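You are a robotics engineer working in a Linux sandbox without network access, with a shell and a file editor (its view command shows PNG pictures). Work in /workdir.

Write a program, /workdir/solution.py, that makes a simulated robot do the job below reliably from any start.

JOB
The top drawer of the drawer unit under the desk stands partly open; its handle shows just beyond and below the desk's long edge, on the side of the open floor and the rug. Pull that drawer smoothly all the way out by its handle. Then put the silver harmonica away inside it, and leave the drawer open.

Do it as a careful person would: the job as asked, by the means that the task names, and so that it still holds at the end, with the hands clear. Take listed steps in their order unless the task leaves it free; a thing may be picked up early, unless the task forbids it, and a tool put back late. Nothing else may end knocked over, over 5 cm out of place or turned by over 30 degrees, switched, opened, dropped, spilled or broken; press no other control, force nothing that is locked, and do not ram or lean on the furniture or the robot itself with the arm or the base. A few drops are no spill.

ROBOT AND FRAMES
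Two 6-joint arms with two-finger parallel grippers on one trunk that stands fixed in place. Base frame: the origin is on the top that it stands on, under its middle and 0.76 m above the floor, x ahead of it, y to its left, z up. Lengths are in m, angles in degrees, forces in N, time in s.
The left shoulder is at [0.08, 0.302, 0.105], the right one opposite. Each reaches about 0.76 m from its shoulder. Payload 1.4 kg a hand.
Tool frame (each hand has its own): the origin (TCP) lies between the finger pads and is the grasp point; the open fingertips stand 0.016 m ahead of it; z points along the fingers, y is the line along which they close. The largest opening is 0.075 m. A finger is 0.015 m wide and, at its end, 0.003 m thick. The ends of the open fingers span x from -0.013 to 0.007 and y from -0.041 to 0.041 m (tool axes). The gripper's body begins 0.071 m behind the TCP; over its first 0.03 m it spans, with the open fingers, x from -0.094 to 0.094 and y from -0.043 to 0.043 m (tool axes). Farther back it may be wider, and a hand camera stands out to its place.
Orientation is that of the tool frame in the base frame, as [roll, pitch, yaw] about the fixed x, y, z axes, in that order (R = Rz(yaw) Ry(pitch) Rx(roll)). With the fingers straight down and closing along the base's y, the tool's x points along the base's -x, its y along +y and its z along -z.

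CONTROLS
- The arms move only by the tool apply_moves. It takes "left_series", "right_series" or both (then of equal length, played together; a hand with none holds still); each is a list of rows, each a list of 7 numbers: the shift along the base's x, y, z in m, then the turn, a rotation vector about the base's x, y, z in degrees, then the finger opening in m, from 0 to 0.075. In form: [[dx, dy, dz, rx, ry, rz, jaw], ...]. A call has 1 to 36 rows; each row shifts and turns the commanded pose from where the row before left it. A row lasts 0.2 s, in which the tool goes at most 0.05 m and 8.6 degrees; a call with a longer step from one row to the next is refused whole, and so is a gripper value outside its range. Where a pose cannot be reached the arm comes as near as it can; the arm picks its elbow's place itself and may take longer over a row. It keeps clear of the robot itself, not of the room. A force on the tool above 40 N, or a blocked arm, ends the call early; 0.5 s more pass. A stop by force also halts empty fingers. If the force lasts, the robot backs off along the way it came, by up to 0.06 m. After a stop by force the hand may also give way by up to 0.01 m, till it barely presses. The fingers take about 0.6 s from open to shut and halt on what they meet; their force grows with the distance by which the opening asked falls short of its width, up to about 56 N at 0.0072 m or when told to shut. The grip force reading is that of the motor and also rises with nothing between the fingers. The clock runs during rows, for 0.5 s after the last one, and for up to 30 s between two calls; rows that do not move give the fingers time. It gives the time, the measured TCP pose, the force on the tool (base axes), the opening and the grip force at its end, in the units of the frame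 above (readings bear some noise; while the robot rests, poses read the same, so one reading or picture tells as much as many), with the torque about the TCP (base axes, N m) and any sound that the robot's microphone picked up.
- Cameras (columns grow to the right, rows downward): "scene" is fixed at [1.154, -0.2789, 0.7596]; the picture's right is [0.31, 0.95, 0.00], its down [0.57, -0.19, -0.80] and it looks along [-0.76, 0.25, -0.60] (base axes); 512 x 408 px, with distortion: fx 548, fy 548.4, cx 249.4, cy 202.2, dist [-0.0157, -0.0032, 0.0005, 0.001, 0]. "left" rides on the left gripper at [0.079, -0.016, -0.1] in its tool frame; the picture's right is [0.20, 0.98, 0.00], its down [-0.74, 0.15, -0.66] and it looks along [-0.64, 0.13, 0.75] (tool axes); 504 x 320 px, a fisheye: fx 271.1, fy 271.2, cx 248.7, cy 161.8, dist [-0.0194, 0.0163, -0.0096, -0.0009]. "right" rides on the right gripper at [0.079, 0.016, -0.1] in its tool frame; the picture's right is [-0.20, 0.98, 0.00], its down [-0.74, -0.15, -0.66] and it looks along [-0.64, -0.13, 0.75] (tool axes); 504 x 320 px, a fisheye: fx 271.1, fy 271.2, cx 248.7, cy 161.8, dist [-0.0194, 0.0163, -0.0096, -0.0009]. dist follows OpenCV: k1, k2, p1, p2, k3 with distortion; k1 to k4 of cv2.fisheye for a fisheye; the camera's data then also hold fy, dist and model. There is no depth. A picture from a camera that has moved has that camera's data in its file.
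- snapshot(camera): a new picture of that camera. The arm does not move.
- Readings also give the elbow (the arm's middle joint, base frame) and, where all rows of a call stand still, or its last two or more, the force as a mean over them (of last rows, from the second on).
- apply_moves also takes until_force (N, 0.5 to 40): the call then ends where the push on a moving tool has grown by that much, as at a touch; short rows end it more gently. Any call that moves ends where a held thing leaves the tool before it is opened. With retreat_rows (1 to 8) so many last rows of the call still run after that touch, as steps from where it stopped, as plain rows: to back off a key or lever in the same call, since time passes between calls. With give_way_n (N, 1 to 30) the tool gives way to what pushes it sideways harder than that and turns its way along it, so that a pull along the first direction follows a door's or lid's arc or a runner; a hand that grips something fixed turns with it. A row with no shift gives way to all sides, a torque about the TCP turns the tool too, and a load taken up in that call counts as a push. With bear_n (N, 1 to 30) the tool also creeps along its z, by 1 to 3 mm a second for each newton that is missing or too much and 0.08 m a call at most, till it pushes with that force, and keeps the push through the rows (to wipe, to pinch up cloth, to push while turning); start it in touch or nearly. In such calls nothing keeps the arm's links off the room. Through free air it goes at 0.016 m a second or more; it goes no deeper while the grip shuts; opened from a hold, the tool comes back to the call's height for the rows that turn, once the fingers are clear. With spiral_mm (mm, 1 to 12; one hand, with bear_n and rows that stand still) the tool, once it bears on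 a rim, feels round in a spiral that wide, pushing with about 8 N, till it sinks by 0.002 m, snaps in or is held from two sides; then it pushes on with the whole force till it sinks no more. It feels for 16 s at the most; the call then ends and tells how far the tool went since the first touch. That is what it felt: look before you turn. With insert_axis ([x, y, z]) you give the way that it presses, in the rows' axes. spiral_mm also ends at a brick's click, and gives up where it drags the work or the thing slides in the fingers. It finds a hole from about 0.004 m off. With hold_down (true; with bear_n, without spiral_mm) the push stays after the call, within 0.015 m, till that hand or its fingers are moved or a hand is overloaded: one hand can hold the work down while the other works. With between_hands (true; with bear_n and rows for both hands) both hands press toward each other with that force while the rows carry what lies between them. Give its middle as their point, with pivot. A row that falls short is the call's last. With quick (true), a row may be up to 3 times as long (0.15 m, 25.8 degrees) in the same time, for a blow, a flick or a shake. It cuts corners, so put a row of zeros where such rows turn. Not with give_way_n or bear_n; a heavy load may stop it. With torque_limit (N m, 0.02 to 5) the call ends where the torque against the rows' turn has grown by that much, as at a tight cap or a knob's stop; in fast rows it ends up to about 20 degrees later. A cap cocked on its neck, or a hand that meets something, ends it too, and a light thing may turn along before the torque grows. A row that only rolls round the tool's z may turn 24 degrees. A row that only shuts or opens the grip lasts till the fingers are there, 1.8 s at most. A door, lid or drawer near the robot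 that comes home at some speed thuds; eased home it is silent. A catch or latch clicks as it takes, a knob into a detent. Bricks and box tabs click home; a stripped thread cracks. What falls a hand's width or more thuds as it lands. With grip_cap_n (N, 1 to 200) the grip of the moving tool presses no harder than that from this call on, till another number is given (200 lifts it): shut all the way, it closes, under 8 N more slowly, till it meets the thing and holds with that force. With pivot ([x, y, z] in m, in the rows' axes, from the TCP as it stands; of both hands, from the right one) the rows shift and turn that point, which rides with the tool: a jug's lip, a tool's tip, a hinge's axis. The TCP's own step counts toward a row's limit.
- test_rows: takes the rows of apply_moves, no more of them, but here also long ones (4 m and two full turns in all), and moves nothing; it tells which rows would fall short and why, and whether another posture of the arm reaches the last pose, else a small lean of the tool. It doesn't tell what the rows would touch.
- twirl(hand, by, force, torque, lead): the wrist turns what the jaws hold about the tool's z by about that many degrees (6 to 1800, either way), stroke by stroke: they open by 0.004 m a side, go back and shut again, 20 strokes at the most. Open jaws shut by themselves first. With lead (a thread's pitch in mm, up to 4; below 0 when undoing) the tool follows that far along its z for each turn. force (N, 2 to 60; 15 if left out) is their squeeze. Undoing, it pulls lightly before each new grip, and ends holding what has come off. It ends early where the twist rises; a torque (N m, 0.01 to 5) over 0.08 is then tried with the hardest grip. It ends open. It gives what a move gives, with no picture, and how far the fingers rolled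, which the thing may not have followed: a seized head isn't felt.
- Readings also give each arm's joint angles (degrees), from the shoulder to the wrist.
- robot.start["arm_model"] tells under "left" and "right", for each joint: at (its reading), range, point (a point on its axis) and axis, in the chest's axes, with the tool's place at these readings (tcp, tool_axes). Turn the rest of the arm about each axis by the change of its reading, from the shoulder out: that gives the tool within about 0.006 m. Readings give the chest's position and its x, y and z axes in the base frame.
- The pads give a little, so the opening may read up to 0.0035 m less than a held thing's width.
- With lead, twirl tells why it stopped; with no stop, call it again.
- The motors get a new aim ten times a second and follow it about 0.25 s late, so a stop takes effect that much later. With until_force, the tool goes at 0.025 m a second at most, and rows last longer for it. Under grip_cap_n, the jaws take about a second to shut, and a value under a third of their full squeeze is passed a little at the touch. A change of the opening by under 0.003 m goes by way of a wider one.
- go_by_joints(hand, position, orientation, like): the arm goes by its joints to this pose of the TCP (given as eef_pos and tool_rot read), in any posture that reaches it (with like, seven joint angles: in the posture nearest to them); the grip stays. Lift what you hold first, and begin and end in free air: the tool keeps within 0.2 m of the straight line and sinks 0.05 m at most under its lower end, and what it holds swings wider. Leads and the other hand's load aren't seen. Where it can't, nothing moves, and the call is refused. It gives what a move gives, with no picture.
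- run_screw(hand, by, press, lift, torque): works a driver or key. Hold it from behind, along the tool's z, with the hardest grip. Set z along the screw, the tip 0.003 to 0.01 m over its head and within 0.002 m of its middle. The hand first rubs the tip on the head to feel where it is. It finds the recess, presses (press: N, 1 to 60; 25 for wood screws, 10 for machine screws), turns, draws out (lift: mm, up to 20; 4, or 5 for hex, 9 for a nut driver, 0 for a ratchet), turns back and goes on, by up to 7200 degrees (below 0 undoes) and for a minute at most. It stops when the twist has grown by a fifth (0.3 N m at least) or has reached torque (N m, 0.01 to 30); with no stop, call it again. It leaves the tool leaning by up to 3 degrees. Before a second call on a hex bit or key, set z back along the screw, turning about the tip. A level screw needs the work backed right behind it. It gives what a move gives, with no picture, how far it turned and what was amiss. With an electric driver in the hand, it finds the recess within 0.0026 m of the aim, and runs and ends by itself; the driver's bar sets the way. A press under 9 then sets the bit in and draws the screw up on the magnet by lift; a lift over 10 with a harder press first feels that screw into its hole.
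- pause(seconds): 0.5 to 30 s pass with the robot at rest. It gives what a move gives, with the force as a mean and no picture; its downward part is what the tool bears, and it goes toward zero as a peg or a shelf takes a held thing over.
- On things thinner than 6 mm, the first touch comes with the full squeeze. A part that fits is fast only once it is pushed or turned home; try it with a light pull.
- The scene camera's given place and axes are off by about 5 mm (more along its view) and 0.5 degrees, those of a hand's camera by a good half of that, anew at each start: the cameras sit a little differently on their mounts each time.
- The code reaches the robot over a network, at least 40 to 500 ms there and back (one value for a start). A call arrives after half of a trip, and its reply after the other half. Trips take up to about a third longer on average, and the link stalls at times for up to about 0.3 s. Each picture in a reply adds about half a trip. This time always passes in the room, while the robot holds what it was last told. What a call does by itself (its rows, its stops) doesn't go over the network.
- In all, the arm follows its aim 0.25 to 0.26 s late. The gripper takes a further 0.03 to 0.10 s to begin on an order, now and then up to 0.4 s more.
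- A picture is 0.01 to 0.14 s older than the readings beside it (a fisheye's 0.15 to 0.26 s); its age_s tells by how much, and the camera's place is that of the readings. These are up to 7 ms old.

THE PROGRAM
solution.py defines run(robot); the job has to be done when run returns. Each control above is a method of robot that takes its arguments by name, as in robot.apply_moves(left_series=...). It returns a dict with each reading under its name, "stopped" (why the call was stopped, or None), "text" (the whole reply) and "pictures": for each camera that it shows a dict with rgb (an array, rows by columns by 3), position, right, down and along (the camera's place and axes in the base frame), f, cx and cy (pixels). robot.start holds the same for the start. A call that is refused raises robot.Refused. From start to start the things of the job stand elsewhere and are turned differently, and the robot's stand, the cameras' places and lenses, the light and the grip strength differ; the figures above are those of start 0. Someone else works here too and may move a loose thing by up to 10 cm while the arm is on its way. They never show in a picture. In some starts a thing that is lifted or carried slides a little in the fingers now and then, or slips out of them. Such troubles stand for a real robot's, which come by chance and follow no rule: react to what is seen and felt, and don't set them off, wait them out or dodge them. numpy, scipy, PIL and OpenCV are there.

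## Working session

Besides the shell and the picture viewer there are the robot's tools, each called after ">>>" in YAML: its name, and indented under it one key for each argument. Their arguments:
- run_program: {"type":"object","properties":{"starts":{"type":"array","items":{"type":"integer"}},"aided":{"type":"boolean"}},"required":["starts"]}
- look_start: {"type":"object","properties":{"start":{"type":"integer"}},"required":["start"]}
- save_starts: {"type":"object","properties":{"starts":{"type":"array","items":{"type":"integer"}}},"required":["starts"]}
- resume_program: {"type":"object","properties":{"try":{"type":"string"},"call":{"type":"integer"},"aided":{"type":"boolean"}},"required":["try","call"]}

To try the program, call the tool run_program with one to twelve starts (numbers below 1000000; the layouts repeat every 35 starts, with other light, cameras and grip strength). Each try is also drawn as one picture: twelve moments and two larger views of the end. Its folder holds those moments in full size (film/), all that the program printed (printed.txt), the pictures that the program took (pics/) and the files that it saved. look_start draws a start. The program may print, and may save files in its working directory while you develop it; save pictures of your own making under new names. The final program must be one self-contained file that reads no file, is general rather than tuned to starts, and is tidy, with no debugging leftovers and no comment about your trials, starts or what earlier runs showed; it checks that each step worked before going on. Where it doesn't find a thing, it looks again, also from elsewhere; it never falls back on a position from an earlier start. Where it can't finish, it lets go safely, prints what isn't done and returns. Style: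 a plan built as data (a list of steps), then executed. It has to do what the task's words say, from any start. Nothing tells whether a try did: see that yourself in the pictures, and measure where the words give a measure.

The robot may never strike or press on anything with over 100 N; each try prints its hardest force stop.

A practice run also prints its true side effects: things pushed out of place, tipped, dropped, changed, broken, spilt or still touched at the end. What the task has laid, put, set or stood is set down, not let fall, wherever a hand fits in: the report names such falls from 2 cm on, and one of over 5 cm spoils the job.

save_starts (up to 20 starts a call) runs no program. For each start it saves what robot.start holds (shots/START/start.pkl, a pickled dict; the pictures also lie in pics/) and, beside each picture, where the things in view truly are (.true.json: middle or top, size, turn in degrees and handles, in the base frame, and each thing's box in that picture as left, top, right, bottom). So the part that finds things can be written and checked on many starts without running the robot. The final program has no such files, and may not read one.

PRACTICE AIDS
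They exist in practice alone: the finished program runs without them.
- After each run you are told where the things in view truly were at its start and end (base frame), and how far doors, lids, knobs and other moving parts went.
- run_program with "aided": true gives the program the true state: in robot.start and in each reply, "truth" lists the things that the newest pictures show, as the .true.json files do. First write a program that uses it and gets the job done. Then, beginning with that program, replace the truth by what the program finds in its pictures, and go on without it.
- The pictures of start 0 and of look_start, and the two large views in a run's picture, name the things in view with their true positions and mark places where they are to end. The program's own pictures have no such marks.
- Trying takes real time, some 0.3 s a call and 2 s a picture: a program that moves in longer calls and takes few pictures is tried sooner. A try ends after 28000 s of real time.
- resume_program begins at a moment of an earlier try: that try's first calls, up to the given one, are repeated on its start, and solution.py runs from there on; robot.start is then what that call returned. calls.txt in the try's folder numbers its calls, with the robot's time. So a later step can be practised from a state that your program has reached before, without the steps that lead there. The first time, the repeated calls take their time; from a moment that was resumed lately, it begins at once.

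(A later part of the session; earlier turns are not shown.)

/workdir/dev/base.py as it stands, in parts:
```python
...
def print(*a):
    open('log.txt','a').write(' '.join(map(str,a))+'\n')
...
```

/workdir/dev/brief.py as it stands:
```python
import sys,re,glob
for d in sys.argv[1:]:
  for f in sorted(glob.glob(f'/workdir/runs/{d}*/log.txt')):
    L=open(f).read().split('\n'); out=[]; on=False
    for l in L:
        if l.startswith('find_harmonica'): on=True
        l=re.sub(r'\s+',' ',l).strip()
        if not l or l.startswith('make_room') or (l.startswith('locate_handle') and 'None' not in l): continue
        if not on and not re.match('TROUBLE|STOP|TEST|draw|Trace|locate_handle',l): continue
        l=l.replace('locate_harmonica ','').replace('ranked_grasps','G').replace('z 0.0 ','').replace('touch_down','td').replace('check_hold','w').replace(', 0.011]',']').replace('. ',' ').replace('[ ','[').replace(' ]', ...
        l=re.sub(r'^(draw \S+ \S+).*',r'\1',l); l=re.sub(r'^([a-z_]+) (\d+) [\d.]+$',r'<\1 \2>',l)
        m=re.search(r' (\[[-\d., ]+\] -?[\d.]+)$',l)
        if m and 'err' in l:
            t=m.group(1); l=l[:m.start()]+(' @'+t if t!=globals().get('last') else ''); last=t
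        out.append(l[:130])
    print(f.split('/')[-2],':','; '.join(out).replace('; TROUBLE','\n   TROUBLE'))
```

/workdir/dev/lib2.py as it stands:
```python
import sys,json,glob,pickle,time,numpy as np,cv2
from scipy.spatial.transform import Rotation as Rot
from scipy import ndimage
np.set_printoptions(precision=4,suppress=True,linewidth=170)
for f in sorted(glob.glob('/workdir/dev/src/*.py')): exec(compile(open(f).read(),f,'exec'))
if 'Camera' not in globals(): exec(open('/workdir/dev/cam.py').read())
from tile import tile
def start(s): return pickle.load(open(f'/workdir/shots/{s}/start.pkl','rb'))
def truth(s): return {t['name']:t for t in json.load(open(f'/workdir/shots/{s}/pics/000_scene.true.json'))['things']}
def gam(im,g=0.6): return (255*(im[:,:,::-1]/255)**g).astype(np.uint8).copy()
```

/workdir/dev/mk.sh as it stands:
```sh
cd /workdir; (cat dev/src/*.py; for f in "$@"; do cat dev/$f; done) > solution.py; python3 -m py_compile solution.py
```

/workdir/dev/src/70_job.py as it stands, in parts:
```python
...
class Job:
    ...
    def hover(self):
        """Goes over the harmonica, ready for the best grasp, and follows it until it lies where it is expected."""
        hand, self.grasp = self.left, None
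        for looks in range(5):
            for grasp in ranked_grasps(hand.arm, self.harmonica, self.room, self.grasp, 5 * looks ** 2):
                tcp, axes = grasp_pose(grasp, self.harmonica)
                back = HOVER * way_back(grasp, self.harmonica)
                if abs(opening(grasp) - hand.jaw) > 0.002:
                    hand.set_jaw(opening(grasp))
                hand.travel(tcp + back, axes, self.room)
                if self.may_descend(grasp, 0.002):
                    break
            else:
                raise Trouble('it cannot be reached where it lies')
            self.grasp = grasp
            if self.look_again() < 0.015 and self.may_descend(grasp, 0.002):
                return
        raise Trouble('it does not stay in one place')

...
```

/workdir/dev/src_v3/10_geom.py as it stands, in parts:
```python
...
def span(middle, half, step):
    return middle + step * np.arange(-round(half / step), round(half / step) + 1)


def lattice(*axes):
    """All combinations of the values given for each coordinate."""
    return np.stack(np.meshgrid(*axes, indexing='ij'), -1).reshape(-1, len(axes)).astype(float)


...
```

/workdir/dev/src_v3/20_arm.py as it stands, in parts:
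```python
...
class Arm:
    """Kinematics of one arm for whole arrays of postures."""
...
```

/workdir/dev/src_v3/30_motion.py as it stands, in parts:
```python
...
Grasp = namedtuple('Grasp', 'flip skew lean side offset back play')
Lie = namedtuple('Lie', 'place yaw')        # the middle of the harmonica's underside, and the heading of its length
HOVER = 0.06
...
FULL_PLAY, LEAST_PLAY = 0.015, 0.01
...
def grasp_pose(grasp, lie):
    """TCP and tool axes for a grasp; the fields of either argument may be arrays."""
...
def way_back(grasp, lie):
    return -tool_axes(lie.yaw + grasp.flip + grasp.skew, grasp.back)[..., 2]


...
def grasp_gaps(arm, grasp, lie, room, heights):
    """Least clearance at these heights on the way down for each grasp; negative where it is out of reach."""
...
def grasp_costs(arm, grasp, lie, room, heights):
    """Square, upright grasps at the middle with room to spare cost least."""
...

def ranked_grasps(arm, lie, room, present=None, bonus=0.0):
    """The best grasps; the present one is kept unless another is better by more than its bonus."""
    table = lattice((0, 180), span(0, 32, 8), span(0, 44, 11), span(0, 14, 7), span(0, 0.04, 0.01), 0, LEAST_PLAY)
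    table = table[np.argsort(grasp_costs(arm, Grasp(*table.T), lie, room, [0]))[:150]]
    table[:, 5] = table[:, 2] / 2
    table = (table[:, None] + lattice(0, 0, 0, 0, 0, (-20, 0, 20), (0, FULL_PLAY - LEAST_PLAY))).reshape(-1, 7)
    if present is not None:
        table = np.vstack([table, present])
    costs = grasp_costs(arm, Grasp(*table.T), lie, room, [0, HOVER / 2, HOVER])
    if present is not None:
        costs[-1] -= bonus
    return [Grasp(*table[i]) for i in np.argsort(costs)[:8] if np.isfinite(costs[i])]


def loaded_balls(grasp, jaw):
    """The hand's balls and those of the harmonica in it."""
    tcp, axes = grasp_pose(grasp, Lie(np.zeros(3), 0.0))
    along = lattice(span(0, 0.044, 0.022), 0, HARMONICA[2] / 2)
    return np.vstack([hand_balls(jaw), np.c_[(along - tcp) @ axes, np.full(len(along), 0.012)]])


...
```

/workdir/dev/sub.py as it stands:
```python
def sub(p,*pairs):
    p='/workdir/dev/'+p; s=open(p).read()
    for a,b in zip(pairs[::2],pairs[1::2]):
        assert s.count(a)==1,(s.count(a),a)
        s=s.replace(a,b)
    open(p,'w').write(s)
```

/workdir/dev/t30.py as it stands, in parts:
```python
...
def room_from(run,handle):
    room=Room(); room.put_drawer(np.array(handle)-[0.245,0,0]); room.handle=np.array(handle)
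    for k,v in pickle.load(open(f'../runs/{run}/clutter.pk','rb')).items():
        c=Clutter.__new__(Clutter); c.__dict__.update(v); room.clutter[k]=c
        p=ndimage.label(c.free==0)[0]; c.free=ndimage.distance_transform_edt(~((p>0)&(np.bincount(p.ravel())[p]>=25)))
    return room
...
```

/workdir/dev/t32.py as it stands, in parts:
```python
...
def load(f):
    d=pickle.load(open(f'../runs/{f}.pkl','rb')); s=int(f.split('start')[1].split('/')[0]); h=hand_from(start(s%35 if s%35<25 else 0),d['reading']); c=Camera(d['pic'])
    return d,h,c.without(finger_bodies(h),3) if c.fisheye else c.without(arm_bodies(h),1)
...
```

```bash
cd /workdir; python3 dev/brief.py 024; cat dev/t18.py
```

```text
024_start44 : draw 167 False; draw 89 True; draw -2 True; <find_harmonica 36>; scene 39 err [4 -3] 3 sc 2.58 @[0.11, 0.131] 122.0; <hover 39>; G [180 0 0 0 0 0 0.015] gap [24]; fish 44 err [-6 12] -29 sc 1.16 @[0.078, 0.069] 120.0
   TROUBLE it is not where it was seen before; <find_harmonica 46>; scene 49 err [3 -4] 4 sc 2.46; scene 49 err [5 -7] 5 sc 2.56; scene 49 z -0.27 err [461 -39] -30 sc 1.19; <hover 49>; G [180 0 22 -7 -0.03 11 0.015] gap [19]; fish 53 err [-9 -9] -4 sc 2.71; G [180 0 -44 -7 0.02 -2 0.01] gap [17]; fish 58 err [2 -52] -2 sc 2.76; G [180 0 11 -7 -0.04 5.5 0.015] gap [19]; fish 63 err [-10 -11] -1 sc 2.41; G [180 0 -44 -7 0.02 -2 0.01] gap [14]; fish 68 err [-3 -30] 0 sc 2.76; G [180 0 11 -7 -0.04 5.5 0.01] gap [13]; fish 72 err [-11 -10] -2 sc 2.94
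   TROUBLE it does not stay in one place; <find_harmonica 74>; scene 77 err [3 -4] 4 sc 2.31; scene 77 err [5 -7] 5 sc 2.43; scene 77 z -0.27 err [461 -39] -30 sc 1.19; <hover 77>; G [180 0 22 -7 -0.03 11 0.015] gap [19]; fish 82 err [-11 -7] -1 sc 2.75; G [180 0 -44 -7 0.02 -2 0.01] gap [18]; fish 87 err [8 -53] -3 sc 2.7; G [180 0 11 -7 -0.03 5.5 0.015] gap [16]; fish 92 err [-10 -12] -1 sc 2.53; G [180 0 -44 -7 0.02 -2 0.01] gap [13]; fish 97 err [-4 -32] -1 sc 2.74; G [180 0 11 -7 -0.04 5.5 0.01] gap [12]; fish 101 err [-12 -9] 0 sc 3.02
   TROUBLE it does not stay in one place; <find_harmonica 103>; scene 106 err [3 -4] 4 sc 2.17; scene 106 err [5 -7] 5 sc 2.27; scene 106 z -0.27 err [461 -40] -30 sc 1.2; <hover 106>; G [180 0 22 -7 -0.03 11 0.015] gap [19]; fish 111 err [-10 -7] -1 sc 2.72; G [180 0 -44 -7 0.02 -2 0.01] gap [18]; fish 116 err [-4 -34] -1 sc 2.7; G [180 0 11 -7 -0.04 5.5 0.01] gap [12]; fish 120 err [-13 -9] -1 sc 2.98; G [180 0 11 -7 -0.04 5.5 0.01] gap [3]; fish 124 err [-11 -12] -2 sc 3.03; <pick 125>; fish 127 err [-11 -12] -2 sc 3.13; td [0 -1 0]; w 0.0281; <carry 132>; best_spot [-315 90 -26] 165.0; w 0.0275; <set_down 135>; td [-6 2 -5]; w 0.0275; <check 138>; scene 141 z -0.27 err [15 -9] -1 sc 3.1 @[0.307, 0.212, -0.259] 165.0; END 303.8
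024_start46 : draw 236 False; draw 8 True; draw -1 True; <find_harmonica 36>; scene 39 err [1 4] -3 sc 2.38 @[0.085, 0.157] -35.0; <hover 39>; G [180 0 11 0 -0.01 5.5 0.015] gap [25]; fish 44 err [-5 -16] 0 sc 2.67; G [180 0 11 0 -0.01 5.5 0.015] gap [42]; fish 48 err [-6 -14] 0 sc 2.77; <pick 49>; fish 51 err [-4 -16] -2 sc 2.78; td [-1 0 -1]; w 0.0274; <carry 56>; best_spot [-285 75 -26] 165.0; w 0.0274; <set_down 59>; td [-3 1 -3]; w 0.0275; <check 62>; scene 65 z -0.27 err [14 8] -1 sc 2.27 @[0.289, 0.304, -0.259] -14.0; END 130.7
024_start47 : draw 181 False; draw 64 True; draw -3 True; <find_harmonica 37>; scene 40 err [0 -4] -2 sc 2.46 @[-0.017, 0.171] 3.0; <hover 40>; G [0 0 -11 0 0 -5.5 0.015] gap [26]; fish 46 err [-31 1] 3 sc 3.1; G [0 0 0 -7 0 0 0.015] gap [28]; fish 50 err [-22 6] 3 sc 3.16; <pick 51>; fish 53 err [-22 3] 5 sc 3.08; td [0 0 2]; STOP 58 stopped in row 7 (left hand): the held thing left the tool; the commanded pose is now the measured one
   TROUBLE it slipped out of the fingers; <find_harmonica 61>; scene 64 err [3 -6] -3 sc 2.45 @[-0.018, 0.172] 5.0; scene 64 err [3 -6] -3 sc 2.45; scene 64 z -0.27 err [409 -41] -61 sc 1.21; <hover 64>; G [180 0 -11 0 0 -5.5 0.015] gap [26]; fish 70 err [-30 0] 2 sc 3.04; G [180 8 11 0 0 5.5 0.015] gap [24]; fish 75 err [-21 8] 2 sc 3.01; <pick 76>; fish 78 err [-20 6] 3 sc 2.97; td [0 0 -1]; w 0.0275; <carry 83>; best_spot [-285 90 -26] 150.0; w 0.0275; <set_down 87>; td [-10 5 -2]; w 0.0275; <check 90>; scene 93 z -0.27 err [18 4] 2 sc 3.33 @[0.341, 0.278, -0.259] 146.0; END 193.6
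024_start48 : draw 217 True; draw 39 True; draw -1 True; <find_harmonica 37>; scene 40 err [8 -1] -3 sc 2.58 @[0.114, 0.165] 26.0; <hover 40>; G [0 0 11 0 0.01 5.5 0.015] gap [25]; fish 45 err [119 57] 63 sc 1.67 @[0.046, 0.106] 27.0
   TROUBLE it is not where it was seen before; <find_harmonica 47>; scene 50 err [6 -3] -2 sc 2.55; scene 50 err [6 -3] -2 sc 2.68; scene 50 z -0.27 err [440 -99] 69 sc 1.38; <hover 50>; G [0 -8 11 0 0 5.5 0.015] gap [25]; fish 55 err [15 14] -2 sc 2.57; G [0 -8 11 0 0 5.5 0.015] gap [17]; fish 59 err [10 12] -1 sc 2.61; <pick 60>; fish 62 err [12 14] -3 sc 2.63; td [0 1 -2]; w 0.0276; <carry 67>; best_spot [-180 0 -26] 75.0; w 0.0276; <set_down 70>; td [0 -1 -5]; w 0.0276; <check 73>; scene 76 z -0.27 err [-7 -4] -1 sc 2.9 @[0.388, 0.116, -0.259] 78.0; END 140.9
024_start49 : draw 229 True; draw 22 True; draw -1 True; <find_harmonica 35>; scene 38 err [7 2] -3 sc 2.55 @[0.098, 0.16] 16.0; <hover 38>; G [0 0 11 0 0.02 5.5 0.015] gap [23]; fish 43 err [-2 -16] 3 sc 2.86; G [0 0 22 0 0.03 11 0.015] gap [26]; fish 47 err [-4 -15] 3 sc 2.5; <pick 48>; fish 50 err [-2 -13] 3 sc 2.61; td [-2 0 0]; w 0.0278; <carry 55>; best_spot [-330 90 -26] 345.0; w 0.0277; <set_down 58>; td [-1 2 -8]; w 0.0277; <check 61>; scene 64 z -0.27 err [16 11] 2 sc 2.39 @[0.261, 0.326, -0.259] -19.0; END 127.5
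024_start51 : draw 225 False; draw 25 True; draw -2 True; <find_harmonica 36>; scene 39 err [1 1] 1 sc 2.71 @[0.072, 0.117] -56.0; <hover 39>; G [180 0 0 0 0 0 0.015] gap [25]; fish 44 err [0 1] 3 sc 3.11; <pick 45>; fish 47 err [2 0] 0 sc 3.12; td [-1 0 -1]; w 0.0279; <carry 52>; best_spot [-270 90 -26] 135.0; w 0.0279; <set_down 55>; td [1 0 -1]; w 0.0279; <check 58>; scene 61 z -0.27 err [-1 4] -1 sc 2.76 @[0.312, 0.215, -0.259] -46.0; END 109.7
from lib2 import *
ims=[]
for f in sys.argv[1:]:
    d=pickle.load(open(f,'rb')); ims.append(d['pic']['rgb'][:,:,::-1].copy())
tile(ims,3,1.0)
```

```bash
cd /workdir/dev; python3 - <<'E'
from sub import sub
s=open('src/30_motion.py').read()
a=s.index('def ranked_grasps'); b=s.index('def loaded_balls')
s=s[:a]+'''def ranked_grasps(arm, lie, room, present=None, loyalty=0.0):
    """The best grasps. The readings are off differently in each posture, so leaving the present one costs up to `loyalty`."""
    def costs(table, heights):
        change = 0 if present is None else np.linalg.norm((table - present) / (90, 40, 40, 40, 0.08, 200, 0.05), axis=1)
        return grasp_costs(arm, Grasp(*table.T), lie, room, heights) + loyalty * np.minimum(change, 1)
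    table = lattice((0, 180), span(0, 32, 8), span(0, 44, 11), span(0, 14, 7), span(0, 0.04, 0.01), 0, LEAST_PLAY)
    table = table[np.argsort(costs(table, [0]))[:150]]
    table[:, 5] = table[:, 2] / 2
    table = (table[:, None] + lattice(0, 0, 0, 0, 0, (-20, 0, 20), (0, FULL_PLAY - LEAST_PLAY))).reshape(-1, 7)
    cost = costs(table, [0, HOVER / 2, HOVER])
    return [Grasp(*table[i]) for i in np.argsort(cost)[:8] if np.isfinite(cost[i])]


'''+s[b:]
open('src/30_motion.py','w').write(s)
sub('src/70_job.py','for looks in range(5):','for looks in range(6):','self.grasp, 5 * looks ** 2)','self.grasp, 8 * looks ** 2)')
E
cat t39.py; cat lib2.py
```

```text
from t30 import *
hard=pickle.load(open('hard1.pk','rb'))+pickle.load(open('hard2.pk','rb'))+[(15,(np.array([0.088,0.238,0]),36.))]
nom=[(s,(np.array(truth(s)['harmonica']['centre'])*[1,1,0],truth(s)['harmonica']['yaw'])) for s in range(25)]
for s,l in (hard if sys.argv[1]=='0' else nom):
    lie=Lie(*l); st=start(s); A=Arm(st,'left'); T=np.array(truth(s)['top pedestal drawer']['handles'][0])
    room=room_from('014_start0',T+[0.245,0,0]); sh=T[:2]-[0.328,0.22]
    for c in room.clutter.values(): c.corner=c.corner+sh
    t0=time.time(); gs=ranked_grasps(A,lie,room); t=time.time()-t0
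    if not gs: print(s,lie.place[:2].round(3),round(lie.yaw)%180,None); continue
    g=Grasp(*np.array(gs[0])[:,None])
    print(s,lie.place[:2].round(3),round(lie.yaw)%180,np.array(gs[0]).round(3).tolist(),round(1000*grasp_gaps(A,g,lie,room,[0,.03,.06])[0]),round(t,1))
import sys,json,glob,pickle,time,numpy as np,cv2
from scipy.spatial.transform import Rotation as Rot
from scipy import ndimage
np.set_printoptions(precision=4,suppress=True,linewidth=170)
for f in sorted(glob.glob('/workdir/dev/src/*.py')): exec(compile(open(f).read(),f,'exec'))
if 'Camera' not in globals(): exec(open('/workdir/dev/cam.py').read())
from tile import tile
def start(s): return pickle.load(open(f'/workdir/shots/{s}/start.pkl','rb'))
def truth(s): return {t['name']:t for t in json.load(open(f'/workdir/shots/{s}/pics/000_scene.true.json'))['things']}
def gam(im,g=0.6): return (255*(im[:,:,::-1]/255)**g).astype(np.uint8).copy()
```

```bash
cd /workdir/dev; cat > t47.py <<'E'
from t30 import *
hard=[(9,(np.array([0.078,0.069,0]),120.))]*3+pickle.load(open('hard1.pk','rb'))+pickle.load(open('hard2.pk','rb'))
rng=np.random.default_rng(1); out=[]
for n,(s,l) in enumerate(hard):
    if n%2!=int(sys.argv[1]): continue
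    true=Lie(*l); st=start(s); A=Arm(st,'left'); T=np.array(truth(s)['top pedestal drawer']['handles'][0])
    room=room_from('014_start0',T+[0.245,0,0]); sh=T[:2]-[0.328,0.22]
    for c in room.clutter.values(): c.corner=c.corner+sh
    rng=np.random.default_rng(n); base=np.r_[rng.normal(0,0.011,2),0]; h=rng.uniform(0,0.014)
    lie=true; g=None; res='loop'; seq=[]
    for looks in range(6):
        gs=ranked_grasps(A,lie,room,g,8*looks**2)
        if not gs: res='none'; break
        g=gs[0]; tcp,ax=grasp_pose(g,lie); cam=tcp+HOVER*way_back(g,lie)+ax@[0.079,-0.016,-0.1]
        v=lie.place-cam; off=base+h*np.r_[v[:2]/-v[2],0]
        new=Lie(true.place+off,true.yaw); d=np.linalg.norm(new.place-lie.place); lie=new; room.misreading=np.clip(-off,-.03,.03)
        seq.append((int(g.flip),int(g.lean)))
        if d<0.015: res='ok %d'%round(1000*grasp_gaps(A,Grasp(*np.array(g)[:,None]),lie,room,[0,.03])[0]); break
    print(s,true.place[:2].round(3),round(true.yaw)%180,res,seq,flush=True)
E
(timeout 550 python3 t47.py 0 > o0.txt 2>&1 &) ; timeout 550 python3 t47.py 1 > o1.txt 2>&1; sleep 5; cat o0.txt o1.txt
```

```text
9 [0.078 0.069] 120 ok 18 [(180, -33)]
9 [0.078 0.069] 120 ok 14 [(180, -33), (180, -22)]
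17 [-0.028  0.251] 151 ok 15 [(0, -11)]
17 [0.048 0.198] 151 ok 16 [(180, 22), (180, 22)]
2 [0.026 0.195] 115 ok 17 [(0, 11), (0, 0)]
12 [-0.     0.235] 3 ok 12 [(180, 11), (180, 11)]
17 [0.013 0.253] 151 ok -6 [(0, 33)]
2 [0.039 0.209] 115 ok 12 [(0, 11)]
24 [0.064 0.232] 34 ok -3 [(0, 33)]
15 [0.08  0.236] 36 ok 1 [(180, 44)]
24 [0.065 0.205] 34 ok 11 [(0, 22)]
11 [0.069 0.232] 145 ok 14 [(0, 22), (0, 22)]
24 [0.057 0.223] 34 ok 0 [(0, 33), (180, 33)]
9 [0.078 0.069] 120 ok 13 [(180, -33)]
2 [0.032 0.204] 115 ok 22 [(0, 22), (0, 11)]
6 [0.052 0.203] 70 ok 9 [(180, 22), (180, 11)]
17 [0.041 0.174] 151 ok 15 [(180, 22)]
24 [0.058 0.21 ] 34 ok 14 [(0, 22)]
4 [0.002 0.187] 121 ok -5 [(0, 0)]
17 [-0.006  0.249] 151 ok 10 [(0, 11), (0, 11)]
6 [0.064 0.154] 70 ok 14 [(180, 0), (180, 0)]
22 [ 0.073 -0.021] 71 ok 14 [(0, 33)]
4 [0.034 0.21 ] 121 ok -8 [(0, 11)]
18 [0.075 0.199] 44 ok 3 [(0, 22), (0, 22)]
7 [0.028 0.203] 96 ok 8 [(0, 11)]
0 [0.054 0.075] 145 ok 18 [(0, 22)]
```

```bash
cd /workdir/dev; sh mk.sh devrun.py spy.py
```

```text
(no output)
```

>>> run_program:
  starts: [44,55,58,35,40,41]
  aided: true

```text
start 44: the program ran to its end; ended at 215 s after 105 calls; force stops 0; side effects: none; picture: runs/025_start44/film.png
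truly, at the start (base frame, m): top pedestal drawer middle [0.137, 0.12, -0.257], slid to 0.21 (shut 0.0, open 0.455); harmonica middle [0.11, 0.131, 0.011], turned 122.0 degrees; top pedestal drawer inside top [0.077, 0.12, -0.27], turned 90.0 degrees; forward arrow key middle [0.485, -0.714, 0.009], slid to -0.0 (shut 0.0, open 0.002); down arrow key middle [0.503, -0.713, 0.009], slid to -0.0 (shut 0.0, open 0.002); back arrow key middle [0.521, -0.711, 0.009], slid to -0.0 (shut 0.0, open 0.002)
truly, at the end (base frame, m): top pedestal drawer middle [0.382, 0.12, -0.257], slid to 0.455 (shut 0.0, open 0.455); harmonica middle [0.348, 0.183, -0.259], turned -119.0 degrees; top pedestal drawer inside top [0.322, 0.12, -0.27], turned 90.0 degrees; wireless headphones middle [-0.165, 0.57, 0.037], turned 100.0 degrees; echo pedal middle [-0.13, 0.335, 0.018], turned 90.0 degrees; forward arrow key middle [0.485, -0.714, 0.009], slid to -0.0 (shut 0.0, open 0.002); down arrow key middle [0.503, -0.713, 0.009], slid to -0.0 (shut 0.0, open 0.002); echo mix knob middle [-0.166, 0.352, 0.043], turned to 135.0 degrees (shut 0.0, open 270.0); back arrow key middle [0.521, -0.711, 0.009], slid to -0.0 (shut 0.0, open 0.002)
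truly, parts that move: top pedestal drawer slides from 0 (shut) to 455 (open) mm: 210 at the start, 209.8 to 455 on the way, 455 at the end; forward arrow key slides from 0 (shut) to 2 (open) mm: -0 at the start, -0 to -0 on the way, -0 at the end; down arrow key slides from 0 (shut) to 2 (open) mm: -0 at the start, -0 to -0 on the way, -0 at the end; back arrow key slides from 0 (shut) to 2 (open) mm: -0 at the start, -0 to -0 on the way, -0 at the end; echo mix knob turns from 0 (shut) to 270 (open) degrees: 135 at the start, 135 to 135 on the way, 135 at the end; drive gain knob turns from 0 (shut) to 270 (open) degrees: 135 at the start, 135 to 135 on the way, 135 at the end; drive tone knob turns from 0 (shut) to 270 (open) degrees: 135 at the start, 135 to 135 on the way, 135 at the end; echo time knob turns from 0 (shut) to 270 (open) degrees: 135 at the start, 135 to 135 on the way, 135 at the end
Could not pick the harmonica up: it is not where it was seen before.
Could not pick the harmonica up: it slipped out of the fingers.
Done: the drawer is all the way out and the harmonica lies in it.

start 55: the program ran to its end; ended at 139 s after 62 calls; force stops 0; side effects: none; picture: runs/025_start55/film.png
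truly, at the start (base frame, m): top pedestal drawer middle [0.087, 0.22, -0.257], slid to 0.21 (shut 0.0, open 0.455); harmonica middle [0.054, 0.114, 0.011], turned -139.0 degrees; top pedestal drawer inside top [0.027, 0.22, -0.27], turned 90.0 degrees; forward arrow key middle [0.435, -0.614, 0.009], slid to -0.0 (shut 0.0, open 0.002); down arrow key middle [0.453, -0.613, 0.009], slid to -0.0 (shut 0.0, open 0.002); back arrow key middle [0.471, -0.611, 0.009], slid to -0.0 (shut 0.0, open 0.002); menu key middle [0.49, -0.61, 0.009], slid to -0.0 (shut 0.0, open 0.002); second alt key middle [0.51, -0.608, 0.009], slid to -0.0 (shut 0.0, open 0.002); second shift key middle [0.443, -0.632, 0.01], slid to -0.0 (shut 0.0, open 0.002); up arrow key middle [0.468, -0.63, 0.01], slid to -0.0 (shut 0.0, open 0.002); slash key middle [0.487, -0.628, 0.01], slid to -0.0 (shut 0.0, open 0.002); full stop key middle [0.505, -0.627, 0.01], slid to -0.0 (shut 0.0, open 0.002); comma key middle [0.523, -0.626, 0.01], slid to -0.0 (shut 0.0, open 0.002); space key middle [0.57, -0.604, 0.009], slid to -0.0 (shut 0.0, open 0.002); enter key middle [0.449, -0.65, 0.012], slid to -0.0 (shut 0.0, open 0.002); computer mouse middle [0.303, -0.643, 0.023], turned -172.0 degrees
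truly, at the end (base frame, m): top pedestal drawer middle [0.332, 0.22, -0.257], slid to 0.455 (shut 0.0, open 0.455); harmonica middle [0.388, 0.237, -0.259], turned 14.0 degrees; top pedestal drawer inside top [0.272, 0.22, -0.27], turned 90.0 degrees; forward arrow key middle [0.435, -0.614, 0.009], slid to -0.0 (shut 0.0, open 0.002); down arrow key middle [0.453, -0.613, 0.009], slid to -0.0 (shut 0.0, open 0.002); back arrow key middle [0.471, -0.611, 0.009], slid to -0.0 (shut 0.0, open 0.002); menu key middle [0.49, -0.61, 0.009], slid to -0.0 (shut 0.0, open 0.002); second alt key middle [0.51, -0.608, 0.009], slid to -0.0 (shut 0.0, open 0.002); second shift key middle [0.443, -0.632, 0.01], slid to -0.0 (shut 0.0, open 0.002); up arrow key middle [0.468, -0.63, 0.01], slid to -0.0 (shut 0.0, open 0.002); slash key middle [0.487, -0.628, 0.01], slid to -0.0 (shut 0.0, open 0.002); full stop key middle [0.505, -0.627, 0.01], slid to -0.0 (shut 0.0, open 0.002); comma key middle [0.523, -0.626, 0.01], slid to -0.0 (shut 0.0, open 0.002); space key middle [0.57, -0.604, 0.009], slid to -0.0 (shut 0.0, open 0.002); enter key middle [0.449, -0.65, 0.012], slid to -0.0 (shut 0.0, open 0.002); computer mouse middle [0.303, -0.643, 0.023], turned -172.0 degrees
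truly, parts that move: top pedestal drawer slides from 0 (shut) to 455 (open) mm: 210 at the start, 209.8 to 455 on the way, 455 at the end; forward arrow key slides from 0 (shut) to 2 (open) mm: -0 at the start, -0 to -0 on the way, -0 at the end; down arrow key slides from 0 (shut) to 2 (open) mm: -0 at the start, -0 to -0 on the way, -0 at the end; back arrow key slides from 0 (shut) to 2 (open) mm: -0 at the start, -0 to -0 on the way, -0 at the end; menu key slides from 0 (shut) to 2 (open) mm: -0 at the start, -0 to -0 on the way, -0 at the end; second alt key slides from 0 (shut) to 2 (open) mm: -0 at the start, -0 to -0 on the way, -0 at the end; second shift key slides from 0 (shut) to 2 (open) mm: -0 at the start, -0 to -0 on the way, -0 at the end; up arrow key slides from 0 (shut) to 2 (open) mm: -0 at the start, -0 to -0 on the way, -0 at the end
Done: the drawer is all the way out and the harmonica lies in it.

start 58: the program ran to its end; ended at 175 s after 88 calls; force stops 0; side effects: none; picture: runs/025_start58/film.png
truly, at the start (base frame, m): top pedestal drawer middle [0.087, 0.22, -0.257], slid to 0.21 (shut 0.0, open 0.455); harmonica middle [-0.019, 0.121, 0.011], turned -94.0 degrees; top pedestal drawer inside top [0.027, 0.22, -0.27], turned 90.0 degrees; sticky notes middle [0.192, 0.12, -0.265], turned 96.0 degrees; memory stick middle [0.178, 0.307, -0.266], turned 145.0 degrees; pen middle [-0.16, 0.05, 0.005], turned -84.0 degrees
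truly, at the end (base frame, m): top pedestal drawer middle [0.332, 0.22, -0.257], slid to 0.455 (shut 0.0, open 0.455); harmonica middle [0.317, 0.303, -0.259], turned -60.0 degrees; top pedestal drawer inside top [0.272, 0.22, -0.27], turned 90.0 degrees; alt key middle [0.629, -0.599, 0.009], slid to -0.0 (shut 0.0, open 0.002); sys key middle [0.649, -0.598, 0.009], slid to -0.0 (shut 0.0, open 0.002); echo pedal footswitch middle [-0.144, 0.435, 0.046], slid to -0.0 (shut 0.0, open 0.002); fn key middle [0.667, -0.596, 0.009], slid to -0.0 (shut 0.0, open 0.002); computer mouse middle [0.303, -0.643, 0.023], turned -172.0 degrees; letter z key middle [0.651, -0.616, 0.01], slid to -0.0 (shut 0.0, open 0.002); ctrl key middle [0.688, -0.595, 0.009], slid to -0.0 (shut 0.0, open 0.002); backslash key middle [0.669, -0.614, 0.01], slid to -0.0 (shut 0.0, open 0.002); computer keyboard middle [0.566, -0.653, 0.008], turned -176.0 degrees; shift key middle [0.689, -0.613, 0.01], slid to -0.0 (shut 0.0, open 0.002); echo pedal middle [-0.18, 0.435, 0.018], turned 90.0 degrees
truly, parts that move: top pedestal drawer slides from 0 (shut) to 455 (open) mm: 210 at the start, 210 to 455 on the way, 455 at the end; back arrow key slides from 0 (shut) to 2 (open) mm: -0 at the start, -0 to -0 on the way, -0 at the end; menu key slides from 0 (shut) to 2 (open) mm: -0 at the start, -0 to -0 on the way, -0 at the end; down arrow key slides from 0 (shut) to 2 (open) mm: -0 at the start, -0 to -0 on the way, -0 at the end; second alt key slides from 0 (shut) to 2 (open) mm: -0 at the start, -0 to -0 on the way, -0 at the end; forward arrow key slides from 0 (shut) to 2 (open) mm: -0 at the start, -0 to -0 on the way, -0 at the end; space key slides from 0 (shut) to 2 (open) mm: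 -0 at the start, -0 to -0 on the way, -0 at the end; slash key slides from 0 (shut) to 2 (open) mm: -0 at the start, -0 to -0 on the way, -0 at the end
Could not pick the harmonica up: it slipped out of the fingers.
Done: the drawer is all the way out and the harmonica lies in it.

start 35: the program ran to its end; ended at 133 s after 66 calls; force stops 0; side effects: none; picture: runs/025_start35/film.png
truly, at the start (base frame, m): top pedestal drawer middle [0.087, 0.22, -0.257], slid to 0.21 (shut 0.0, open 0.455); harmonica middle [0.036, 0.125, 0.011], turned -35.0 degrees; top pedestal drawer inside top [0.027, 0.22, -0.27], turned 90.0 degrees; forward arrow key middle [0.435, -0.614, 0.009], slid to -0.0 (shut 0.0, open 0.002); down arrow key middle [0.453, -0.613, 0.009], slid to -0.0 (shut 0.0, open 0.002); back arrow key middle [0.471, -0.611, 0.009], slid to -0.0 (shut 0.0, open 0.002); menu key middle [0.49, -0.61, 0.009], slid to -0.0 (shut 0.0, open 0.002); second alt key middle [0.51, -0.608, 0.009], slid to -0.0 (shut 0.0, open 0.002); second shift key middle [0.443, -0.632, 0.01], slid to -0.0 (shut 0.0, open 0.002); up arrow key middle [0.468, -0.63, 0.01], slid to -0.0 (shut 0.0, open 0.002); slash key middle [0.487, -0.628, 0.01], slid to -0.0 (shut 0.0, open 0.002); full stop key middle [0.505, -0.627, 0.01], slid to -0.0 (shut 0.0, open 0.002); comma key middle [0.523, -0.626, 0.01], slid to -0.0 (shut 0.0, open 0.002); space key middle [0.57, -0.604, 0.009], slid to -0.0 (shut 0.0, open 0.002); computer mouse middle [0.303, -0.643, 0.023], turned -172.0 degrees; enter key middle [0.449, -0.65, 0.012], slid to -0.0 (shut 0.0, open 0.002)
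truly, at the end (base frame, m): top pedestal drawer middle [0.332, 0.22, -0.257], slid to 0.455 (shut 0.0, open 0.455); harmonica middle [0.321, 0.283, -0.259], turned -1.0 degrees; top pedestal drawer inside top [0.272, 0.22, -0.27], turned 90.0 degrees; forward arrow key middle [0.435, -0.614, 0.009], slid to -0.0 (shut 0.0, open 0.002); down arrow key middle [0.453, -0.613, 0.009], slid to -0.0 (shut 0.0, open 0.002); back arrow key middle [0.471, -0.611, 0.009], slid to -0.0 (shut 0.0, open 0.002); menu key middle [0.49, -0.61, 0.009], slid to -0.0 (shut 0.0, open 0.002); second alt key middle [0.51, -0.608, 0.009], slid to -0.0 (shut 0.0, open 0.002); second shift key middle [0.443, -0.632, 0.01], slid to -0.0 (shut 0.0, open 0.002); up arrow key middle [0.468, -0.63, 0.01], slid to -0.0 (shut 0.0, open 0.002); slash key middle [0.487, -0.628, 0.01], slid to -0.0 (shut 0.0, open 0.002); full stop key middle [0.505, -0.627, 0.01], slid to -0.0 (shut 0.0, open 0.002); comma key middle [0.523, -0.626, 0.01], slid to -0.0 (shut 0.0, open 0.002); space key middle [0.57, -0.604, 0.009], slid to -0.0 (shut 0.0, open 0.002); computer mouse middle [0.303, -0.643, 0.023], turned -172.0 degrees; enter key middle [0.449, -0.65, 0.012], slid to -0.0 (shut 0.0, open 0.002)
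truly, parts that move: top pedestal drawer slides from 0 (shut) to 455 (open) mm: 210 at the start, 210 to 455 on the way, 455 at the end; forward arrow key slides from 0 (shut) to 2 (open) mm: -0 at the start, -0 to -0 on the way, -0 at the end; down arrow key slides from 0 (shut) to 2 (open) mm: -0 at the start, -0 to -0 on the way, -0 at the end; back arrow key slides from 0 (shut) to 2 (open) mm: -0 at the start, -0 to -0 on the way, -0 at the end; menu key slides from 0 (shut) to 2 (open) mm: -0 at the start, -0 to -0 on the way, -0 at the end; second alt key slides from 0 (shut) to 2 (open) mm: -0 at the start, -0 to -0 on the way, -0 at the end; second shift key slides from 0 (shut) to 2 (open) mm: -0 at the start, -0 to -0 on the way, -0 at the end; up arrow key slides from 0 (shut) to 2 (open) mm: -0 at the start, -0 to -0 on the way, -0 at the end
Done: the drawer is all the way out and the harmonica lies in it.

start 40: the program ran to its end; ended at 242 s after 116 calls; force stops 0; side effects: none; picture: runs/025_start40/film.png
truly, at the start (base frame, m): top pedestal drawer middle [0.087, 0.22, -0.257], slid to 0.21 (shut 0.0, open 0.455); harmonica middle [0.019, 0.136, 0.011], turned -124.0 degrees; top pedestal drawer inside top [0.027, 0.22, -0.27], turned 90.0 degrees; forward arrow key middle [0.435, -0.614, 0.009], slid to -0.0 (shut 0.0, open 0.002); down arrow key middle [0.453, -0.613, 0.009], slid to -0.0 (shut 0.0, open 0.002); back arrow key middle [0.471, -0.611, 0.009], slid to -0.0 (shut 0.0, open 0.002); menu key middle [0.49, -0.61, 0.009], slid to -0.0 (shut 0.0, open 0.002); second alt key middle [0.51, -0.608, 0.009], slid to -0.0 (shut 0.0, open 0.002); second shift key middle [0.443, -0.632, 0.01], slid to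 -0.0 (shut 0.0, open 0.002); up arrow key middle [0.468, -0.63, 0.01], slid to -0.0 (shut 0.0, open 0.002); slash key middle [0.487, -0.628, 0.01], slid to -0.0 (shut 0.0, open 0.002); full stop key middle [0.505, -0.627, 0.01], slid to -0.0 (shut 0.0, open 0.002); comma key middle [0.523, -0.626, 0.01], slid to -0.0 (shut 0.0, open 0.002); space key middle [0.57, -0.604, 0.009], slid to -0.0 (shut 0.0, open 0.002); computer mouse middle [0.303, -0.643, 0.023], turned -172.0 degrees; enter key middle [0.449, -0.65, 0.012], slid to -0.0 (shut 0.0, open 0.002)
truly, at the end (base frame, m): top pedestal drawer middle [0.332, 0.22, -0.257], slid to 0.455 (shut 0.0, open 0.455); harmonica middle [0.383, 0.229, -0.259], turned -62.0 degrees; top pedestal drawer inside top [0.272, 0.22, -0.27], turned 90.0 degrees; forward arrow key middle [0.435, -0.614, 0.009], slid to -0.0 (shut 0.0, open 0.002); down arrow key middle [0.453, -0.613, 0.009], slid to -0.0 (shut 0.0, open 0.002); back arrow key middle [0.471, -0.611, 0.009], slid to -0.0 (shut 0.0, open 0.002); menu key middle [0.49, -0.61, 0.009], slid to -0.0 (shut 0.0, open 0.002); second alt key middle [0.51, -0.608, 0.009], slid to -0.0 (shut 0.0, open 0.002); second shift key middle [0.443, -0.632, 0.01], slid to -0.0 (shut 0.0, open 0.002); up arrow key middle [0.468, -0.63, 0.01], slid to -0.0 (shut 0.0, open 0.002); slash key middle [0.487, -0.628, 0.01], slid to -0.0 (shut 0.0, open 0.002); full stop key middle [0.505, -0.627, 0.01], slid to -0.0 (shut 0.0, open 0.002); comma key middle [0.523, -0.626, 0.01], slid to -0.0 (shut 0.0, open 0.002); space key middle [0.57, -0.604, 0.009], slid to -0.0 (shut 0.0, open 0.002); computer mouse middle [0.303, -0.643, 0.023], turned -172.0 degrees; enter key middle [0.449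, -0.65, 0.012], slid to -0.0 (shut 0.0, open 0.002)
truly, parts that move: top pedestal drawer slides from 0 (shut) to 455 (open) mm: 210 at the start, 210 to 455 on the way, 455 at the end; forward arrow key slides from 0 (shut) to 2 (open) mm: -0 at the start, -0 to -0 on the way, -0 at the end; down arrow key slides from 0 (shut) to 2 (open) mm: -0 at the start, -0 to -0 on the way, -0 at the end; back arrow key slides from 0 (shut) to 2 (open) mm: -0 at the start, -0 to -0 on the way, -0 at the end; menu key slides from 0 (shut) to 2 (open) mm: -0 at the start, -0 to -0 on the way, -0 at the end; second alt key slides from 0 (shut) to 2 (open) mm: -0 at the start, -0 to -0 on the way, -0 at the end; second shift key slides from 0 (shut) to 2 (open) mm: -0 at the start, -0 to -0 on the way, -0 at the end; up arrow key slides from 0 (shut) to 2 (open) mm: -0 at the start, -0 to -0 on the way, -0 at the end
Could not carry the harmonica into the drawer: the left arm was stopped (stopped in row 11 (left hand): the held thing left the tool; the commanded pose is now the measured one).
Could not pick the harmonica up: it slipped out of the fingers.
Done: the drawer is all the way out and the harmonica lies in it.

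start 41: the program ran to its end; ended at 144 s after 66 calls; force stops 0; side effects: none; picture: runs/025_start41/film.png
truly, at the start (base frame, m): top pedestal drawer middle [0.087, 0.22, -0.257], slid to 0.21 (shut 0.0, open 0.455); harmonica middle [0.028, 0.134, 0.011], turned 70.0 degrees; top pedestal drawer inside top [0.027, 0.22, -0.27], turned 90.0 degrees; forward arrow key middle [0.435, -0.614, 0.009], slid to -0.0 (shut 0.0, open 0.002); down arrow key middle [0.453, -0.613, 0.009], slid to -0.0 (shut 0.0, open 0.002); back arrow key middle [0.471, -0.611, 0.009], slid to -0.0 (shut 0.0, open 0.002); menu key middle [0.49, -0.61, 0.009], slid to -0.0 (shut 0.0, open 0.002); second alt key middle [0.51, -0.608, 0.009], slid to -0.0 (shut 0.0, open 0.002); second shift key middle [0.443, -0.632, 0.01], slid to -0.0 (shut 0.0, open 0.002); up arrow key middle [0.468, -0.63, 0.01], slid to -0.0 (shut 0.0, open 0.002); slash key middle [0.487, -0.628, 0.01], slid to -0.0 (shut 0.0, open 0.002); full stop key middle [0.505, -0.627, 0.01], slid to -0.0 (shut 0.0, open 0.002); comma key middle [0.523, -0.626, 0.01], slid to -0.0 (shut 0.0, open 0.002); space key middle [0.57, -0.604, 0.009], slid to -0.0 (shut 0.0, open 0.002); enter key middle [0.449, -0.65, 0.012], slid to -0.0 (shut 0.0, open 0.002); computer mouse middle [0.303, -0.643, 0.023], turned -172.0 degrees
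truly, at the end (base frame, m): top pedestal drawer middle [0.332, 0.22, -0.257], slid to 0.455 (shut 0.0, open 0.455); harmonica middle [0.312, 0.287, -0.259], turned -115.0 degrees; top pedestal drawer inside top [0.272, 0.22, -0.27], turned 90.0 degrees; forward arrow key middle [0.435, -0.614, 0.009], slid to -0.0 (shut 0.0, open 0.002); down arrow key middle [0.453, -0.613, 0.009], slid to -0.0 (shut 0.0, open 0.002); back arrow key middle [0.471, -0.611, 0.009], slid to -0.0 (shut 0.0, open 0.002); menu key middle [0.49, -0.61, 0.009], slid to -0.0 (shut 0.0, open 0.002); second alt key middle [0.51, -0.608, 0.009], slid to -0.0 (shut 0.0, open 0.002); second shift key middle [0.443, -0.632, 0.01], slid to -0.0 (shut 0.0, open 0.002); up arrow key middle [0.468, -0.63, 0.01], slid to -0.0 (shut 0.0, open 0.002); slash key middle [0.487, -0.628, 0.01], slid to -0.0 (shut 0.0, open 0.002); full stop key middle [0.505, -0.627, 0.01], slid to -0.0 (shut 0.0, open 0.002); comma key middle [0.523, -0.626, 0.01], slid to -0.0 (shut 0.0, open 0.002); space key middle [0.57, -0.604, 0.009], slid to -0.0 (shut 0.0, open 0.002); enter key middle [0.449, -0.65, 0.012], slid to -0.0 (shut 0.0, open 0.002); computer mouse middle [0.303, -0.643, 0.023], turned -172.0 degrees
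truly, parts that move: top pedestal drawer slides from 0 (shut) to 455 (open) mm: 210 at the start, 208.8 to 455 on the way, 455 at the end; forward arrow key slides from 0 (shut) to 2 (open) mm: -0 at the start, -0 to -0 on the way, -0 at the end; down arrow key slides from 0 (shut) to 2 (open) mm: -0 at the start, -0 to -0 on the way, -0 at the end; back arrow key slides from 0 (shut) to 2 (open) mm: -0 at the start, -0 to -0 on the way, -0 at the end; menu key slides from 0 (shut) to 2 (open) mm: -0 at the start, -0 to -0 on the way, -0 at the end; second alt key slides from 0 (shut) to 2 (open) mm: -0 at the start, -0 to -0 on the way, -0 at the end; second shift key slides from 0 (shut) to 2 (open) mm: -0 at the start, -0 to -0 on the way, -0 at the end; up arrow key slides from 0 (shut) to 2 (open) mm: -0 at the start, -0 to -0 on the way, -0 at the end
Done: the drawer is all the way out and the harmonica lies in it.
```

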